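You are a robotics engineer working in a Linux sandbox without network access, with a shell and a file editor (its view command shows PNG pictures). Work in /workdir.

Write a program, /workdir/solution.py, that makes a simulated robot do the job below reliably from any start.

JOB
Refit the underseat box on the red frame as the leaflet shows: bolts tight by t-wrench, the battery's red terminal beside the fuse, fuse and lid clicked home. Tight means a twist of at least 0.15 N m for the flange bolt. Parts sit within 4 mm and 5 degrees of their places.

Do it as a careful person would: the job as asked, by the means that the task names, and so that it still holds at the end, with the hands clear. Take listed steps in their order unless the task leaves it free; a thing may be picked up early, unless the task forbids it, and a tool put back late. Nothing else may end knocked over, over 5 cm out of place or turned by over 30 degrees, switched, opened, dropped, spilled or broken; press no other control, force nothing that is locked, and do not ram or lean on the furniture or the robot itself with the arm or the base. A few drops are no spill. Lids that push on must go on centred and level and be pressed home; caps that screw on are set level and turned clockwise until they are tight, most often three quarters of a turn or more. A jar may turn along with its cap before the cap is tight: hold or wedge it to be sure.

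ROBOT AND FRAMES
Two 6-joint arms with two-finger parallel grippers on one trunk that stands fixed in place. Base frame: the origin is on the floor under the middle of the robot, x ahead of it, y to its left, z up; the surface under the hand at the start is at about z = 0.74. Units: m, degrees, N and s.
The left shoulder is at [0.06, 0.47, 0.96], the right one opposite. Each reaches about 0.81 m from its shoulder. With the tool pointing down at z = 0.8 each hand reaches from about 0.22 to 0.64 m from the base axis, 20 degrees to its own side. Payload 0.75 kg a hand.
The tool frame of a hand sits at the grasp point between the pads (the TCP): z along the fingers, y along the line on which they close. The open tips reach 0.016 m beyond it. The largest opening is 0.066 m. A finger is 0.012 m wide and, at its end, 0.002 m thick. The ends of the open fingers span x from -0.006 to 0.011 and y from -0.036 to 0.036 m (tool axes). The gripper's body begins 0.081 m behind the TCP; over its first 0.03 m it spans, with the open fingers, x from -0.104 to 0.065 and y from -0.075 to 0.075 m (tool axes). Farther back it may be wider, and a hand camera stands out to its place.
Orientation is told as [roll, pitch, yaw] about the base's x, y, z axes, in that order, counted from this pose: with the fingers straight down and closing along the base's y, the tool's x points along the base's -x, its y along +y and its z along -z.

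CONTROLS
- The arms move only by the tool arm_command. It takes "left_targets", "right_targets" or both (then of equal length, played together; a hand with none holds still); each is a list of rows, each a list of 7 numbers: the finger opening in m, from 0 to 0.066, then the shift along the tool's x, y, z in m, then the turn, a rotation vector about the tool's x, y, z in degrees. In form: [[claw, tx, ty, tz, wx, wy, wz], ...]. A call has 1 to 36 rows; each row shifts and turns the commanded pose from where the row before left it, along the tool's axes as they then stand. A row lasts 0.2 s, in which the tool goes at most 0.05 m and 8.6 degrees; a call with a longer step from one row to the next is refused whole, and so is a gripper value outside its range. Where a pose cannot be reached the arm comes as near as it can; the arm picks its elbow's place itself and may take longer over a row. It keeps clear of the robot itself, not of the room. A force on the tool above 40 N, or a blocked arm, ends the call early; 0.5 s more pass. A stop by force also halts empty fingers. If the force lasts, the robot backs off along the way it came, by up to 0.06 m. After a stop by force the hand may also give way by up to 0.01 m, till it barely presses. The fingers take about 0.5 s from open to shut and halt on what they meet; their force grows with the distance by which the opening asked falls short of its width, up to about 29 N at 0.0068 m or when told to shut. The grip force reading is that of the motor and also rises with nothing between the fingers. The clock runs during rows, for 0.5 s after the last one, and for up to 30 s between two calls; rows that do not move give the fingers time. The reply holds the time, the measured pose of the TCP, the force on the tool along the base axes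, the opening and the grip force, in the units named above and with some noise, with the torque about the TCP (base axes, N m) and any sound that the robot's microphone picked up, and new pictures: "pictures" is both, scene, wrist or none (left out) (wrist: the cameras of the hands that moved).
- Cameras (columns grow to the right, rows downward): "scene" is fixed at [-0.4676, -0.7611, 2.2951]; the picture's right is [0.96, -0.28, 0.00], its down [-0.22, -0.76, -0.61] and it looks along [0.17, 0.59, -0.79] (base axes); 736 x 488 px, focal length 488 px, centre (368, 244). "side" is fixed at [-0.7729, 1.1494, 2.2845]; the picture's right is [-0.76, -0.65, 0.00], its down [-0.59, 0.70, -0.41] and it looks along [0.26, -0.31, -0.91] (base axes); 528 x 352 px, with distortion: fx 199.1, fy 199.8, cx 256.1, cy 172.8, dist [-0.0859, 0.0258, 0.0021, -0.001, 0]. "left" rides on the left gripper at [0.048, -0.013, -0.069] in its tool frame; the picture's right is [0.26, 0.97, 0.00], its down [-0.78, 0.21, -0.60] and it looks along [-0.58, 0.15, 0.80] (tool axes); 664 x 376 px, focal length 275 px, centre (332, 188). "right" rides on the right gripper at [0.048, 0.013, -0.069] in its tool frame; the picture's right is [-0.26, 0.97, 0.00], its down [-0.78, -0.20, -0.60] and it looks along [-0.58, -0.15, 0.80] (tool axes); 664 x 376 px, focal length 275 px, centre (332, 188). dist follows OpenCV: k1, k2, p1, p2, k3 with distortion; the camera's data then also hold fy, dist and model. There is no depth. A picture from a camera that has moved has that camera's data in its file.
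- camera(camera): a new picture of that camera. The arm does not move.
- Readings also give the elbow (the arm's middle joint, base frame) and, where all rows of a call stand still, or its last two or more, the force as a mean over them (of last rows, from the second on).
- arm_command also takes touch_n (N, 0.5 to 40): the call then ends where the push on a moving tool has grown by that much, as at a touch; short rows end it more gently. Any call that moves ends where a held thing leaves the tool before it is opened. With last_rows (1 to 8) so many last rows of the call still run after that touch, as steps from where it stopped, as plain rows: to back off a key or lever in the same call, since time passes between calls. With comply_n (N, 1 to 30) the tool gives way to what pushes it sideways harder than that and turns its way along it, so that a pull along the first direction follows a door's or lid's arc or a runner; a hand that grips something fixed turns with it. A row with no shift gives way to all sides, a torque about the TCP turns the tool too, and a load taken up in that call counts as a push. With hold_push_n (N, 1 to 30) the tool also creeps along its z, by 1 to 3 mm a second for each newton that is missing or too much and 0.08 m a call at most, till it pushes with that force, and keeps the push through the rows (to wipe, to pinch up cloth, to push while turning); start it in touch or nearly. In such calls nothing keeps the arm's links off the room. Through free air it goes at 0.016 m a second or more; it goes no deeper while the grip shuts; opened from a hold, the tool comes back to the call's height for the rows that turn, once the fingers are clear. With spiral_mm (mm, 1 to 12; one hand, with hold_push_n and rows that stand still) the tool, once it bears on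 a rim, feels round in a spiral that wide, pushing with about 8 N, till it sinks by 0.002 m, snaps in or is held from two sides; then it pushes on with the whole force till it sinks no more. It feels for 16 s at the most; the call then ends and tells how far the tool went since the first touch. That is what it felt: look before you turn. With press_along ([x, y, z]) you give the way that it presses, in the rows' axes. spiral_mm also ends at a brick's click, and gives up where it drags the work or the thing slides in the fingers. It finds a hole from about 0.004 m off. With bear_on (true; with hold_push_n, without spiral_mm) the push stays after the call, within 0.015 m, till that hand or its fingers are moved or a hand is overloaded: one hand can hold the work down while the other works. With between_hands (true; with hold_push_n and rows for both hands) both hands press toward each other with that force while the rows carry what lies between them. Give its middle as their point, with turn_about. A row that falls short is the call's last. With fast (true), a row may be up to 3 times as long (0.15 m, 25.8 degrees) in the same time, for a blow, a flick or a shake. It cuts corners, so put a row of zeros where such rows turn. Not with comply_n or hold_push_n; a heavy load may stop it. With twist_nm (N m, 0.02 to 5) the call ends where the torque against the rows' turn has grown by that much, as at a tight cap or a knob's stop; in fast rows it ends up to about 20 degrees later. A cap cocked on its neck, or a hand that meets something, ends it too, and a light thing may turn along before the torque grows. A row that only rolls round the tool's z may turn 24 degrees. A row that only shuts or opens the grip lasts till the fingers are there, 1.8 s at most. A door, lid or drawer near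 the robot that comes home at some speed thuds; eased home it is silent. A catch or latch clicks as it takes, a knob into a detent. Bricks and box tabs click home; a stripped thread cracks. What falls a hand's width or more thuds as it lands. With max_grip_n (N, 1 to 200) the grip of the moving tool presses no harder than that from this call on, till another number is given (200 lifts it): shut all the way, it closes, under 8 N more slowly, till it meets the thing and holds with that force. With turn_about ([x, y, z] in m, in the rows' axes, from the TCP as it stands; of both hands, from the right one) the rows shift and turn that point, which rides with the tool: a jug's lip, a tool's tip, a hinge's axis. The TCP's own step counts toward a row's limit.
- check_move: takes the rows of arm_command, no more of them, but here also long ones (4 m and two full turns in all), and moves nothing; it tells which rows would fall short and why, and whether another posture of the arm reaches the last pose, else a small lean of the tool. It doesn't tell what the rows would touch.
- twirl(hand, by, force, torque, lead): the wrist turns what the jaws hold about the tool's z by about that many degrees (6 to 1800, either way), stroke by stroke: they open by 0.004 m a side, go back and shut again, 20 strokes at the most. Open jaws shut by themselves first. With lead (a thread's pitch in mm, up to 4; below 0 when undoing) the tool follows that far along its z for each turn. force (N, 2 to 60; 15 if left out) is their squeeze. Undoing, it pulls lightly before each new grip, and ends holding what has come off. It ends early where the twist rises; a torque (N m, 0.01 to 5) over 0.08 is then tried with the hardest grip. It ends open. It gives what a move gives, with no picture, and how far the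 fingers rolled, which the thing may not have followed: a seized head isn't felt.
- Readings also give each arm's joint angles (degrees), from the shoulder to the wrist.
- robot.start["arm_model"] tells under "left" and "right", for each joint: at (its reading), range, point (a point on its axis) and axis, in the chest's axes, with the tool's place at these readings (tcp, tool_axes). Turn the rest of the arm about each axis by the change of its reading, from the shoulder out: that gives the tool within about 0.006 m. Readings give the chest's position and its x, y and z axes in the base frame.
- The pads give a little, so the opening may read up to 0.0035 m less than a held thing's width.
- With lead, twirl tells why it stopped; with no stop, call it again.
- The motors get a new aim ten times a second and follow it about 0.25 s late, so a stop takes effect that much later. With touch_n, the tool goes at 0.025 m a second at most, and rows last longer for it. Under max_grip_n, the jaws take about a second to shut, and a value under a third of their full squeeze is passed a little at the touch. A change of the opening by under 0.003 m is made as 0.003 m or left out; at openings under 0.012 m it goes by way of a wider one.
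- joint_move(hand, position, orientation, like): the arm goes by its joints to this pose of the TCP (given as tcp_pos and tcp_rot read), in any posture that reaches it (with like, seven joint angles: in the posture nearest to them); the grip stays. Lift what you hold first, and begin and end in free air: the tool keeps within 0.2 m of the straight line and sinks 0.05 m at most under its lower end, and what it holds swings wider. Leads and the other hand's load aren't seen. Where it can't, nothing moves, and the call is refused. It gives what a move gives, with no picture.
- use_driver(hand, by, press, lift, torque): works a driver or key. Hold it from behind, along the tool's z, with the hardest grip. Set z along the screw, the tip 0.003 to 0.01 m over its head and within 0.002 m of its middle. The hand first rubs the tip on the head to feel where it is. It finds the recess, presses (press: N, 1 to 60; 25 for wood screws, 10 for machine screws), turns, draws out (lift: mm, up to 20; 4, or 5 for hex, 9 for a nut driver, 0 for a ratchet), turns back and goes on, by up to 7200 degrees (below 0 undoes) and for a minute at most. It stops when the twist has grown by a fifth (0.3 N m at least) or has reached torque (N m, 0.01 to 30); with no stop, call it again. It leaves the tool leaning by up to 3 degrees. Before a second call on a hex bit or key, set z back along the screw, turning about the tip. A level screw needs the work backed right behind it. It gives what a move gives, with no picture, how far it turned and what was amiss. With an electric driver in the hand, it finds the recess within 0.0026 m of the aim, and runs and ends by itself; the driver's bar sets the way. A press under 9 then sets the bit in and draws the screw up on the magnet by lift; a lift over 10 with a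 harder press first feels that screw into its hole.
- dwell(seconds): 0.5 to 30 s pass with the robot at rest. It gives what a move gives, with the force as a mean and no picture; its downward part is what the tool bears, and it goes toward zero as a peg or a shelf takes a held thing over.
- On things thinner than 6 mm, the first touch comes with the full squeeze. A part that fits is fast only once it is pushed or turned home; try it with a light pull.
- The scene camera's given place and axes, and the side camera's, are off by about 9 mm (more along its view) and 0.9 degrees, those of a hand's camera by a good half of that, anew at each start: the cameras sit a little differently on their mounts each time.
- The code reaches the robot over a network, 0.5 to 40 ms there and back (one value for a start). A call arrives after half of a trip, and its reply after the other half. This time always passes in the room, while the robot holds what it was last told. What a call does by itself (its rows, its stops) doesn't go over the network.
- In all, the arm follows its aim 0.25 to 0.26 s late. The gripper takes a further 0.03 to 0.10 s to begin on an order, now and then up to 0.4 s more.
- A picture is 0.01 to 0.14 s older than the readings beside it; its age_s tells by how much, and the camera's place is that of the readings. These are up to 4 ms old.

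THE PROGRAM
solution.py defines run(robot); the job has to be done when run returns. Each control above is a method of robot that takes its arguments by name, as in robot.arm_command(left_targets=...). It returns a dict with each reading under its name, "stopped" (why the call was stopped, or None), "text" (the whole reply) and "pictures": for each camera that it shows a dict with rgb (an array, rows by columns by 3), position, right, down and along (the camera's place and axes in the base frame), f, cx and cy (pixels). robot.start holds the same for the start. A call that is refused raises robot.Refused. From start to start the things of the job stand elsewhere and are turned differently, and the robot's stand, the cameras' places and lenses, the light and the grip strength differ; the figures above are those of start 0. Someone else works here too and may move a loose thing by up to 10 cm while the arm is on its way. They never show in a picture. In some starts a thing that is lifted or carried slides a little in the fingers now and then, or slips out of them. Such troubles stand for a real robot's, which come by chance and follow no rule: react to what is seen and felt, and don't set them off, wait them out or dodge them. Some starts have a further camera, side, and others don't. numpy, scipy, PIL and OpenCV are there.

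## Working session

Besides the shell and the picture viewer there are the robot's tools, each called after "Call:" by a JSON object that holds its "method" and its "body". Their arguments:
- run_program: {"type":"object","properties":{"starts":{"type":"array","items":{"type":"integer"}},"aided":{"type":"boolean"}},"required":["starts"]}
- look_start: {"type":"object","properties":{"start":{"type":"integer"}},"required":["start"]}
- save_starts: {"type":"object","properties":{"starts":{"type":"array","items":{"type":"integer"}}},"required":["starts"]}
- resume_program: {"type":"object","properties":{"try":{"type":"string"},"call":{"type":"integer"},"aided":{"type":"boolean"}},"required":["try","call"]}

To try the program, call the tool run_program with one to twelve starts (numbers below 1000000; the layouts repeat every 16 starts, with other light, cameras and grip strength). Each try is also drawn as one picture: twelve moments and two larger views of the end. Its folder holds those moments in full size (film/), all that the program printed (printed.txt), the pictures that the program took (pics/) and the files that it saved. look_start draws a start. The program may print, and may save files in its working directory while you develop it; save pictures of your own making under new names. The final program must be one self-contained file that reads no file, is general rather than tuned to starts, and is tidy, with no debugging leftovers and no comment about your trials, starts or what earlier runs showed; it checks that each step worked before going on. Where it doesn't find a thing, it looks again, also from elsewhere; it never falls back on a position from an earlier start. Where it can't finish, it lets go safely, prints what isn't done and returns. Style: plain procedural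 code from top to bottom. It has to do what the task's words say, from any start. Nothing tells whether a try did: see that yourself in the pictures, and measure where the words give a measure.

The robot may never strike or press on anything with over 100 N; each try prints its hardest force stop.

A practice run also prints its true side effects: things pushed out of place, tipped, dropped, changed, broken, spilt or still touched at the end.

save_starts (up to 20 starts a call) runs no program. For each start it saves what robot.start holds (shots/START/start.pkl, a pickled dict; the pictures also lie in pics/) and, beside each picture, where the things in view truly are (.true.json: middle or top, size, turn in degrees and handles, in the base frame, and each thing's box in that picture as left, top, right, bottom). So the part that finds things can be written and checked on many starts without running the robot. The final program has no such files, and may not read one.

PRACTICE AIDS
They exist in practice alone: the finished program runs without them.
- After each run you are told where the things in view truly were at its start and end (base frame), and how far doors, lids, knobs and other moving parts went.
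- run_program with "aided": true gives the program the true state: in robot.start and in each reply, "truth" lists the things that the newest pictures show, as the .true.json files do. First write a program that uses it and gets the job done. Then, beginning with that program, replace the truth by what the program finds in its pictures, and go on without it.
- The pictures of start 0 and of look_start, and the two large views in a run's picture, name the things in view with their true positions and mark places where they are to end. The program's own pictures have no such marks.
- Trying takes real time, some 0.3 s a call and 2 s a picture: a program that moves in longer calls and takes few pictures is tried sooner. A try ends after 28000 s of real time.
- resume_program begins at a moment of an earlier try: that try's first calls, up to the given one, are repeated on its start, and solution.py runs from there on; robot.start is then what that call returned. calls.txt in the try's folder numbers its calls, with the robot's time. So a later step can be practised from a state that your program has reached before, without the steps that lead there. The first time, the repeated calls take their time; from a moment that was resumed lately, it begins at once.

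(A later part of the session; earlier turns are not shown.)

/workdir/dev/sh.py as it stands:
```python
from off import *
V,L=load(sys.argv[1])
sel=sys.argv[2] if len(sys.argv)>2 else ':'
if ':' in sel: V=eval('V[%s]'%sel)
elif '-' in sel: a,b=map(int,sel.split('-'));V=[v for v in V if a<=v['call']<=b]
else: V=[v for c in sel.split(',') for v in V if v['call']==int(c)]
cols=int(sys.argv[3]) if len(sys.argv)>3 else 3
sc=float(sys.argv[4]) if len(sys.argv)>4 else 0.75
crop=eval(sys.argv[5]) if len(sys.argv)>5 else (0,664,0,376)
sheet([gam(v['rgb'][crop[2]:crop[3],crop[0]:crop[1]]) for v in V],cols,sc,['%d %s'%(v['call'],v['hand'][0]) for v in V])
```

```bash
cd /workdir; cut -c1-200 runs/032_start0/printed.txt; cd dev; python sh.py 32 4:20 4 0.55
```

```text
   settle True 3 [0.4 0.1 0.9] [-0.   0.1 -0.2]
[9] in t 660.8 pad [497.3 158.6 851. ] miss [ 0.4  0.7 -0.7] dq [ 0.1  0.1 -0.1 -0.3 -0.1  0.4] F [-1.9, 2.5, -6.3] M [-0.13, -0.11, -0.2] gap 0.0388 29.2
    thing [-0.8  0.2 23.4] tilt 0.2 az 69.3 yaw 0.0
   truth slim battery [0.496, 0.162, 0.828] -90.0 2 {}
[11] down t 663.0 pad [498.  158.3 831.8] miss [1.1 0.3 4.2] dq [ 0.  -0.5  0.   0.2 -0.1  0. ] F [-5.7, 4.9, -0.5] M [0.39, -0.01, 0.19] gap 0.0388 28.7
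    thing [-0.2  1.6  4.2] tilt 0.4 az -100.2 yaw -0.0
   truth slim battery [0.497, 0.161, 0.809] -90.0 1 {}
[13] open t 663.9 pad [499.6 156.3 833.5] miss [ 2.6 -1.7  5.9] dq [-0.  -0.4 -0.2  0.8  0.1 -0.9] F [0.0, -1.1, -0.2] M [0.19, 0.14, 0.2] gap 0.0437 0.1
    thing [2.4 3.7 5.9] tilt 1.0 az -122.7 yaw 0.1
   truth slim battery [0.496, 0.161, 0.805] -90.0 0 {}
[15] out t 666.7 pad [496.5 157.8 894.1] miss [-0.4 -0.2 -3.5] dq [-0.1  0.4  0.   0.1  0.  -0.3] F [1.5, -2.2, -1.5] M [-0.08, -0.06, -0.05] gap 0.0437 0.1
    thing [-0.  -0.7 66.5] tilt 0.3 az 49.7 yaw 0.1
   truth slim battery [0.496, 0.161, 0.805] -90.0 0 {}
[289.4 217.5 747.3] tilt 86.7 az 16.8 yaw 16.6 0.019623207742846992 0.018384549702418273
   settle True 1 [-0.   0.   0.6] [-0.1 -0.1  0. ]
   settle True 2 [-0.1  0.3  0.3] [ 0.1  0.1 -0. ]
gap 0.0
[28] up t 691.0 pad [307.6 222.9 784.5] miss [ 0.  -0.  -1.5] dq [-0.   0.3 -0.2  0.1  0.1 -0.2] F [-1.8, 2.1, -2.3] M [-0.22, -0.19, 0.03] gap 0.0 22.3
    thing [ -58.2 -206.7   27.3] tilt 86.7 az 107.1 yaw 109.2
   truth fuse block [0.293, 0.164, 0.748] 130.0 87 {}
[33] laid t 700.0 pad [300.6  38.6 784.5] miss [ 0.2  0.1 -1.8] dq [ 0.   0.3 -0.1  0.1 -0.   0.1] F [-0.4, 1.6, -2.8] M [-0.22, -0.12, 0.0] gap 0.0339 0.1
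    thing [ 138.8 -190.3   27.2] tilt 86.6 az -166.8 yaw -167.2
   truth fuse block [0.293, 0.164, 0.748] 130.0 87 {}
[308.1  26.5 747.6] tilt 86.5 az 102.0 yaw 99.6 0.027827280074633115
[-51.654  35.155 121.556  45.438 -26.786 -21.365] 0.00808471153158474
   settle True 2 [-0.2  0.   0.3] [ 0.3 -0.1  0.2]
   settle False 3 [1.4 0.1 0.2] [ 0.1 -0.3  0.5]
gap 0.0
[45] up t 722.5 pad [303.2  52.  788.2] miss [ 0.9 -1.9 -1.1] dq [-0.2  0.4 -0.4 -0.8  0.1  0.9] F [3.7, -3.9, -3.3] M [-0.11, -0.01, -0.15] gap 0.0 22.8
    thing [ 133.8 -188.    27.8] tilt 86.5 az -168.1 yaw -168.2
   truth fuse block [0.293, 0.164, 0.748] 130.0 87 {}
[-0.5 -0.3 -0.8] tilt 2.2 az 99.2 yaw -0.1 0.08321541878528849
0 [442.8 127.6 862.2] tilt 140.6 az -90.9 yaw -90.3 [-29.296  29.302  96.609 130.101 -45.058  96.155]
[np.float64(2.4), np.float64(-1.0), np.float64(-0.9), np.float64(-0.8), np.float64(-1.2)]
   settle True 2 [ 0.4 -0.3  0.1] [ 0.5 -0.3  0.3]
[52] hover t 738.8 pad [442.9 117.3 857.8] miss [0. 0. 0.] dq [0. 0. 0. 0. 0. 0.] F [-4.0, 2.4, 0.0] M [-0.01, -0.19, 0.17] gap 0.0 23.1
    thing [0.3 0.4 3.1] tilt 0.6 az -26.3 yaw 0.4
   truth fuse block [0.293, 0.164, 0.748] 130.0 87 {}
[55] in5 t 740.4 pad [442.8 115.9 850.2] miss [ 0.2 -1.9  0.5] dq [-0.2  0.1 -0.2  0.1  0.1  0. ] F [0.6, -1.6, -0.8] M [-0.05, -0.21, 0.25] gap 0.0 22.3
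    thing [ 2.   0.3 -4.5] tilt 0.3 az -95.6 yaw -0.2
   truth fuse block [0.293, 0.164, 0.748] 130.0 87 {}
[58] in12 t 741.9 pad [441.8 116.5 842.7] miss [-0.8 -1.4 -0. ] dq [-0.1  0.1 -0.1 -0.2 -0.1  0.4] F [1.1, -0.4, -0.9] M [0.02, 0.04, -0.09] gap 0.0 22.5
    thing [  1.5  -0.8 -12. ] tilt 0.2 az -137.4 yaw -0.4
   truth fuse block [0.293, 0.164, 0.748] 130.0 87 {}
[61] open t 743.1 pad [451.6 120.2 847. ] miss [9.  2.3 4.4] dq [ 0.8 -0.  -0.6 -0.7  0.3  0. ] F [5.8, -2.1, 0.7] M [0.05, 0.06, 0.04] gap 0.0262 0.1
    thing [-2.   9.2 -7.6] tilt 0.9 az -145.8 yaw 1.3
   truth fuse block [0.293, 0.164, 0.748] 130.0 87 {}
[63] out t 745.3 pad [440.3 117.  879.2] miss [-2.3 -0.8 -3.5] dq [-0.2  0.2  0.3 -0.1  0.2  0.1] F [-2.5, 0.7, -2.8] M [-0.08, -0.04, 0.08] gap 0.0269 0.0
    thing [ 0.7 -2.4 24.5] tilt 0.3 az 48.1 yaw -0.1
   truth fuse block [0.293, 0.164, 0.748] 130.0 87 {}
```

View /workdir/tmp/a.png

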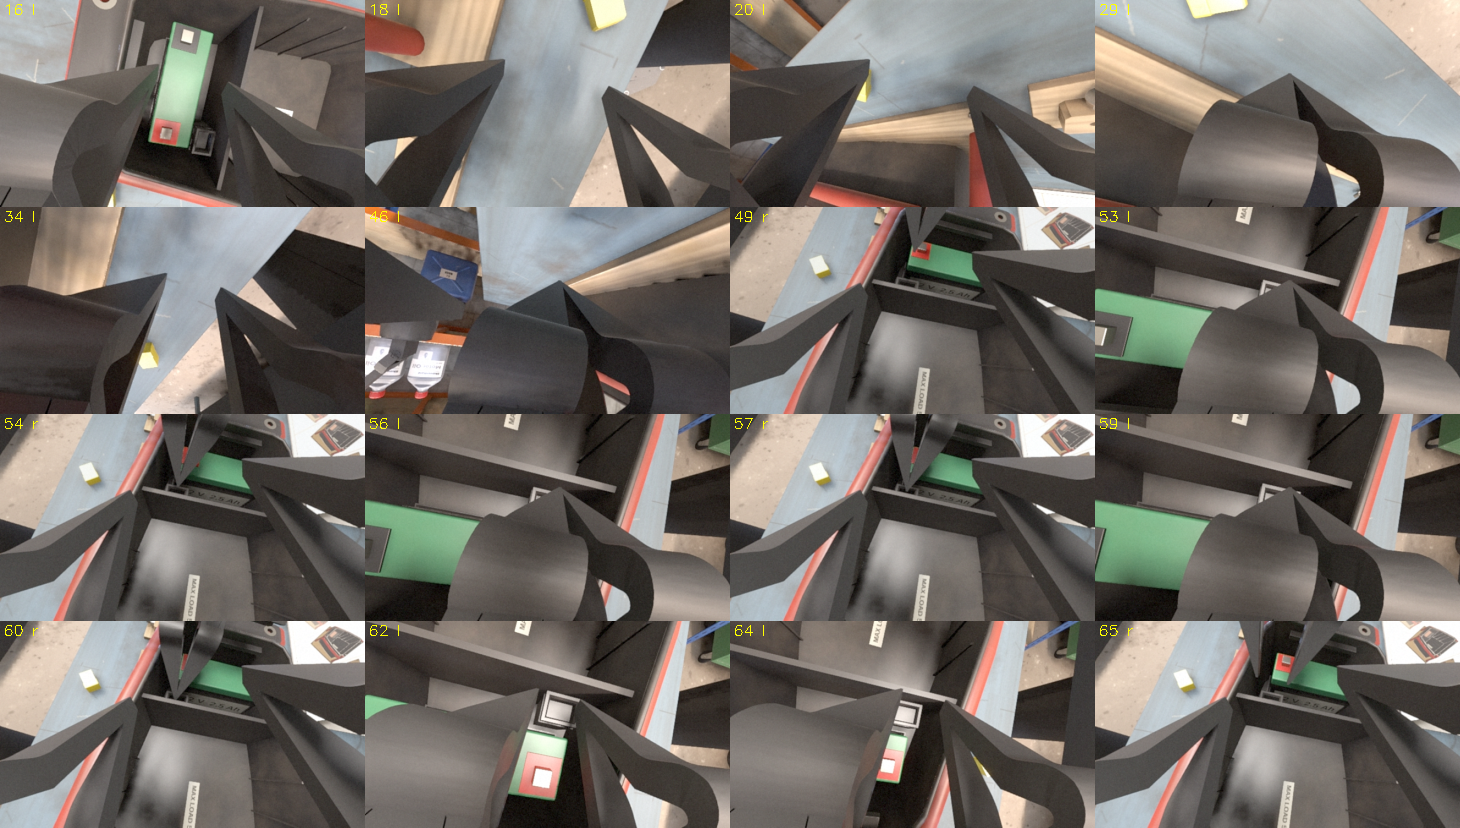

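```bash
cd /workdir; ls; wc -l src/* dev/*
```

```text
dev
pics
runs
shots
solution.py
src
start0
tmp
   220 src/p1.py
   134 src/p2.py
   132 src/p3.py
   210 src/p4.py
    68 src/p5.py
    54 src/p6.py
   139 dev/ba0.py
    77 dev/ba1.py
    31 dev/base0.py
     8 dev/bx.py
     3 dev/c0.py
     1 dev/c1.py
    28 dev/cal0.py
    11 dev/cv.py
    26 dev/dbg.py
    26 dev/e1.py
    20 dev/e10.py
    22 dev/e11.py
    29 dev/e12.py
    24 dev/e13.py
    27 dev/e14.py
    34 dev/e15.py
    29 dev/e16.py
    24 dev/e17.py
    22 dev/e18.py
    20 dev/e19.py
    30 dev/e2.py
    23 dev/e20.py
    41 dev/e21.py
    23 dev/e3.py
    20 dev/e4.py
    25 dev/e5.py
    29 dev/e6.py
    16 dev/e7.py
    16 dev/e8.py
    31 dev/e9.py
    62 dev/edgefit.py
    35 dev/fit0.py
    14 dev/k2.py
    14 dev/k3.py
    87 dev/kba.py
    45 dev/kin.py
    24 dev/ld.py
     3 dev/mk.sh
    15 dev/mont.py
    54 dev/mot0.py
   173 dev/mot1.py
    83 dev/off.py
    46 dev/ortho.py
    10 dev/sh.py
    12 dev/truth.py
    12 dev/w0.py
     4 dev/w1.py
  2366 total
```

```bash
cd /workdir; cat src/p1*.py src/p2*.py
```

```text
"""Refit the underseat box on the red frame: box, four bolts, battery, fuse, lid."""
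from itertools import combinations, product

import cv2
import numpy as np
import scipy.sparse as sparse
from scipy.sparse.csgraph import connected_components, dijkstra
from scipy.spatial.transform import Rotation

MM = 0.001
X, Y, Z = np.eye(3)
HANDS = ('left', 'right')
OTHER = {'left': 'right', 'right': 'left'}
SIDE = {'left': 1, 'right': -1}
RANDOM = np.random.default_rng(0)

NOW = {}      # the robot, its last readings and the height of the table
ARM = {}      # for each hand: its calibration, its last order and what it holds
WORLD = {}    # for each thing: the blocks that the arms have to keep clear of


class Failed(Exception):
    """A step could not be done."""


# ---------------------------------------------------------------- geometry

def unit(v):
    return np.asarray(v, float) / np.linalg.norm(v, axis=-1, keepdims=True)


def rot(axis, degrees):
    return Rotation.from_rotvec(np.asarray(axis, float) * np.radians(degrees)).as_matrix()


def rz(degrees):
    c, s = np.cos(np.radians(degrees)), np.sin(np.radians(degrees))
    return np.array([[c, -s, 0], [s, c, 0], [0, 0, 1]])


def ry(degrees):
    c, s = np.cos(np.radians(degrees)), np.sin(np.radians(degrees))
    return np.array([[c, 0, s], [0, 1, 0], [-s, 0, c]])


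def rvec(R):
    return np.degrees(Rotation.from_matrix(R).as_rotvec())


def pose(R, p=(0, 0, 0)):
    T = np.eye(4)
    T[:3, :3], T[:3, 3] = R, p
    return T


def shift(p):
    return pose(np.eye(3), p)


def up(height):
    return shift(Z * height)


def about(point, R):
    return shift(point) @ pose(R) @ shift(-np.asarray(point))


def inv(T):
    return pose(T[:3, :3].T, -T[:3, :3].T @ T[:3, 3])


def at(T, points):
    return np.asarray(points, float) @ T[:3, :3].T + T[:3, 3]


def twist(v):
    """The pose for a shift in mm and a rotation vector in degrees."""
    return pose(rot(v[3:], 1), np.asarray(v[:3]) * MM)


def apart(A, B):
    return np.linalg.norm(A[:3, 3] - B[:3, 3])


def angle(A, B):
    cosine = (np.sum(A[:3, :3] * B[:3, :3]) - 1) / 2
    return np.degrees(np.arccos(np.clip(cosine, -1, 1)))


def between(A, B, t):
    R = rot(rvec(B[:3, :3] @ A[:3, :3].T), t) @ A[:3, :3]
    return pose(R, A[:3, 3] + t * (B - A)[:3, 3])


def bearing(v):
    return np.degrees(np.arctan2(v[1], v[0]))


def slant(v):
    """The angle between a direction and the vertical."""
    return np.degrees(np.arctan2(np.hypot(v[0], v[1]), v[2]))


def wrap(degrees, period=360):
    return (np.asarray(degrees) + period / 2) % period - period / 2


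def level(T):
    return pose(rz(bearing(T[:3, 0])), T[:3, 3])


# -------------------------------------------------------------- kinematics

DOWN = np.diag([-1.0, 1, -1])
SHOULDER = {h: np.array([0.06, 0.47 * SIDE[h], 0.96]) for h in HANDS}
JOINT_SIGN = {'left': np.array([-1.0, 1, 1, -1, 1, -1]), 'right': np.ones(6)}
UPPER_ARM, FOREARM, HAND = np.array([0.0595, 0, 0.3]), 0.3, 0.1998
LOWEST = np.array([-175, -104, 2, -175, -105, -175])
HIGHEST = np.array([175, 70, 178, 175, 126, 175])
STIFFNESS = np.array([300, 250, 250, 65, 110, 10])
PAD = np.array([2.7, 0, 12]) * MM    # middle of the fingertips' pads in the tool frame


def pointing(azimuth, tilt, roll=0):
    """The tool leaning from straight down toward an azimuth; with no roll its camera is low."""
    return rz(azimuth) @ ry(-tilt) @ DOWN @ rz(roll)


def chain(h, q):
    """The joints' axes, a point on each of them, and the pose of the tool."""
    R1 = rz(q[0])
    R2 = R1 @ ry(q[1])
    R3 = R2 @ ry(q[2])
    R4 = R3 @ rz(q[3])
    R5 = R4 @ ry(q[4])
    elbow = SHOULDER[h] + R2 @ UPPER_ARM
    wrist = elbow + R3[:, 2] * FOREARM
    axes = np.array([Z, R1[:, 1], R2[:, 1], R3[:, 2], R4[:, 1], R5[:, 2]])
    points = np.array([SHOULDER[h], SHOULDER[h], elbow, wrist, wrist, wrist])
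    return axes, points, pose(R5 @ rz(q[5]), wrist + R5[:, 2] * HAND)


def fk(h, q):
    return chain(h, q)[2]


def ik(h, T, near, margin):
    """The joint angles nearest to `near` that reach T, or None."""
    w = T[:3, 3] - T[:3, 2] * HAND - SHOULDER[h]
    upper, crank = np.linalg.norm(UPPER_ARM), slant(UPPER_ARM)
    cosine = (w @ w - upper ** 2 - FOREARM ** 2) / (2 * upper * FOREARM)
    if abs(cosine) > 1 - max(margin, 0) * 0.004:
        return None
    bend = np.arccos(cosine)
    lead = np.degrees(np.arctan2(FOREARM * np.sin(bend), upper + FOREARM * cosine))
    arm = [bearing(w), slant(w) - lead - crank, np.degrees(bend) + crank]
    M = (rz(arm[0]) @ ry(arm[1] + arm[2])).T @ T[:3, :3]
    a, b, c = bearing(M[:, 2]), slant(M[:, 2]), bearing([-M[2, 0], M[2, 1]])
    both = [np.array(arm + [a, b, c]), np.array(arm + [wrap(a + 180), -b, wrap(c + 180)])]
    fit = [q for q in both if np.all(q > LOWEST + margin) and np.all(q < HIGHEST - margin)]
    return min(fit, key=lambda q: np.abs(q - near).sum(), default=None)


def read_pose(h):
    R = Rotation.from_euler('xyz', NOW['read'][h + '_tcp_rot'], degrees=True).as_matrix()
    return pose(R @ DOWN, NOW['read'][h + '_tcp_pos'])


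def joints(h):
    """The joint angles as read, made finer by the reading of the tool's pose."""
    q = np.delete(NOW['read'][h + '_joint angles'], 2) * JOINT_SIGN[h]
    fine = ik(h, read_pose(h), q, -10)
    return fine if fine is not None and np.abs(fine - q).max() < 0.15 else q


def opening(h):
    return NOW['read'][h + '_finger_gap']


def tool_at(h, q):
    """Where the tool truly is at these joint readings."""
    return ARM[h]['base'] @ fk(h, q + ARM[h]['offsets'])


def here(h):
    return tool_at(h, joints(h))


def goal(h):
    return tool_at(h, ARM[h]['q'])


def solve(h, T, near=None, margin=5):
    """The joint readings at which the tool truly is at T, or None."""
    q = ik(h, inv(ARM[h]['base']) @ T, ARM[h]['q'] if near is None else near, margin)
    return None if q is None else q - ARM[h]['offsets']


def arc(h, q0, q1, step=0.035, turn=7):
    """Even steps of the joints from q0 to q1."""
    Ts = [fk(h, q) for q in np.linspace(q0, q1, 7)]
    longest = max(max(apart(A, B) / step, angle(A, B) / turn) for A, B in zip(Ts, Ts[1:]))
    return list(np.linspace(q0, q1, int(6 * longest) + 2)[1:])


def trace(h, q0, poses):
    """The joint angles along some poses of the tool, or None if one can't be reached."""
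    qs = [q0]
    for T in poses:
        q = solve(h, T, qs[-1], 2)
        if q is None or np.abs(q - qs[-1]).max() > 35:
            return None
        qs.append(q)
    return qs[1:]


def straight(h, q0, B, step=0.02, turn=6):
    A = tool_at(h, q0)
    n = int(max(apart(A, B) / step, angle(A, B) / turn)) + 1
    return trace(h, q0, [between(A, B, (i + 1) / n) for i in range(n)])


# ------------------------------------------------- driving the soft joints

def call(control, **arguments):
    reply = getattr(NOW['robot'], control)(**arguments)
    if 'left_tcp_pos' in reply:
        NOW['read'] = reply
    return reply


def torques(h, q, force, point):
    """The joint torques from a force on a point that is given in the tool frame."""
    axes, points, T = chain(h, q)
    return np.cross(axes, at(T, point) - points) @ force


def aim(h, q, way=0, force=None):
    """The aim that holds the joints at q against gravity, and against friction on their way."""
    axes, points, T = chain(h, q)
    shoulder, elbow, wrist = points[1:4]
    links = ((0.8, 0.3 * shoulder + 0.7 * elbow, 2), (0.35, 0.65 * elbow + 0.35 * wrist, 3),
             (0.45, 0.15 * elbow + 0.85 * wrist, 4), (0.85, wrist + 0.07 * T[:3, 2], 6))
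    own = np.zeros(6)
    for mass, centre, n in links:
        own[:n] -= 9.81 * mass * np.cross(axes[:n], centre - points[:n])[:, 2]
    load = torques(h, q, -9.81 * ARM[h]['mass'] * Z, ARM[h]['centre'])
    push = 0 if force is None else torques(h, q, force, ARM[h]['contact'])
    sag = own * [0, 0.125, 0.15, 0.5, 0.3, 0] + np.degrees((load - push) / STIFFNESS)
    friction = [0.13, 0.19, 0.12, 0.22, 0.25, 0.11] + np.abs(own + load) * [0, 0.08, 0.083, 0.12, 0, 0]
    return q - sag + friction * way


def send(h, aims, gap=None, **options):
    """Play a list of joint aims as rows; `gap` is one opening, or one for each aim."""
    arm, rows = ARM[h], []
    gaps = np.broadcast_to(arm['gap'] if gap is None else gap, len(aims))
    for q, claw in zip(aims, gaps):
        A, B = fk(h, arm['aim']), fk(h, q)
        n = int(max(apart(A, B) / 0.04, angle(A, B) / 7.5)) + 1
        for step in np.linspace(arm['aim'], q, n + 1)[1:]:
            B = fk(h, step)
            D, A = inv(A) @ B, B
            rows.append([float(x) for x in (claw, *D[:3, 3], *rvec(D[:3, :3]))])
        arm['aim'], arm['gap'] = q, claw
    for i in range(0, len(rows), 36):
        reply = call('arm_command', **{h + '_targets': rows[i:i + 36]}, **options)
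        if reply['stopped']:
            resync(h)
            return False
    return True


def resync(h):
    """Order the pose in which the arm is, so that the running sum of the rows is known again."""
    arm = ARM[h]
    arm['q'] = joints(h)
    arm['aim'] = aim(h, arm['q'])
    T = fk(h, arm['aim'])
    turn = Rotation.from_matrix(T[:3, :3] @ DOWN).as_euler('xyz', degrees=True)
    like = np.insert(arm['q'] * JOINT_SIGN[h], 2, 0)
    call('joint_move', hand=h, position=T[:3, 3].tolist(), orientation=turn.tolist(), like=like.tolist())


def follow(h, qs, gap=None, force=None, **options):
    """Lead the joints through qs, taking up their friction on the way and easing off at the end."""
    last, way, aims = joints(h), np.zeros(6), []
    for q in qs:
        moves = np.abs(q - last) > 0.03
        way, last = np.where(moves, np.sign(q - last), way), np.where(moves, q, last)
        aims.append(aim(h, q, 0.85 * way, force))
    ARM[h]['q'] = qs[-1]
    return send(h, aims + [aims[-1], aim(h, qs[-1], 0, force)], gap, **options)


def learn(h, gain=0.2):
    """The sum of the rows drifts: after a move in free air, correct it by where the arm came to rest."""
    ARM[h]['aim'] = ARM[h]['aim'] + gain * np.clip(joints(h) - ARM[h]['q'], -2, 2)


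def line(h, T, gap=None, step=0.02, turn=6, **options):
    qs = straight(h, ARM[h]['q'], T, step, turn)
    if qs is None:
        raise Failed('a straight move is out of reach')
    return follow(h, qs, gap, **options)


def grip(h, gap, rows=2, **options):
    send(h, [ARM[h]['aim']] * rows, gap, **options)
    return opening(h)


def settle(h, T, point=PAD, tolerance=0.0005, lever=0.012, tries=8):
    """Bring the tool to T by small pushes on a few joints at a time. What counts is the place of
    `point`, its height less than the rest, and the turn as it shows on an arm of length `lever`."""
    weight, boost = np.array([1, 1, 0.5]), np.full(6, 0.7)
    scatter = np.array([0.2, 0.35, 0.3, 0.2, 0.2, 0.1]) * MM
    for attempt in range(tries + 1):
        q = joints(h)
        now = tool_at(h, q)
        error = np.r_[(at(T, point) - at(now, point)) * weight, lever * np.radians(rvec((T @ inv(now))[:3, :3]))]
        if np.linalg.norm(error) < tolerance or attempt == tries:
            break
        J = np.radians(np.r_[[torques(h, q, row, point) for row in np.diag(weight)], lever * chain(h, q)[0].T])
        plans = []
        for some in (list(c) for n in range(1, 6) for c in combinations(range(6), n)):
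            dq = np.zeros(6)
            dq[some] = np.linalg.solve(J[:, some].T @ J[:, some] + 1e-7 * np.eye(len(some)), J[:, some].T @ error)
            plans.append((np.sum((error - J @ dq) ** 2) + 1e-7 * dq @ dq + np.sum(scatter[some] ** 2), dq))
        dq = min(plans, key=lambda plan: plan[0])[1]
        ARM[h]['q'] = q + dq
        send(h, [aim(h, q + dq, np.sign(dq) * boost)] * 2 + [aim(h, q + dq)])
        done = np.divide(joints(h) - q, dq, out=np.ones(6), where=dq != 0)
        boost += 0.12 * (done < 0.5) - 0.1 * (done > 1.5)
        learn(h, 0.3)
    ARM[h]['q'] = q
    return np.linalg.norm(error) < tolerance


def hold(h, points=(), mass=0, centre=PAD, contact=PAD):
    """Note what a hand holds: its outline, mass, centre and bearing point, in the tool frame."""
    ARM[h].update(held=np.reshape(points, (-1, 3)), mass=mass, centre=centre, contact=contact)


def begin(robot):
    NOW.update(robot=robot, read=robot.start, table=0.74)
    WORLD.clear()
    for h in HANDS:
        s = SIDE[h]
        axes = [[0.2565 * s, 0.9666, 0], [-0.7752, 0.2057 * s, -0.5972], [-0.5772, 0.1532 * s, 0.8021]]
        mount = pose(Rotation.from_matrix(np.transpose(axes)).as_matrix(), [0.0477, -0.0127 * s, -0.0697])
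        ARM[h] = dict(gap=0.066, base=np.eye(4), offsets=np.zeros(6), mount=mount)
        hold(h)
        resync(h)
```

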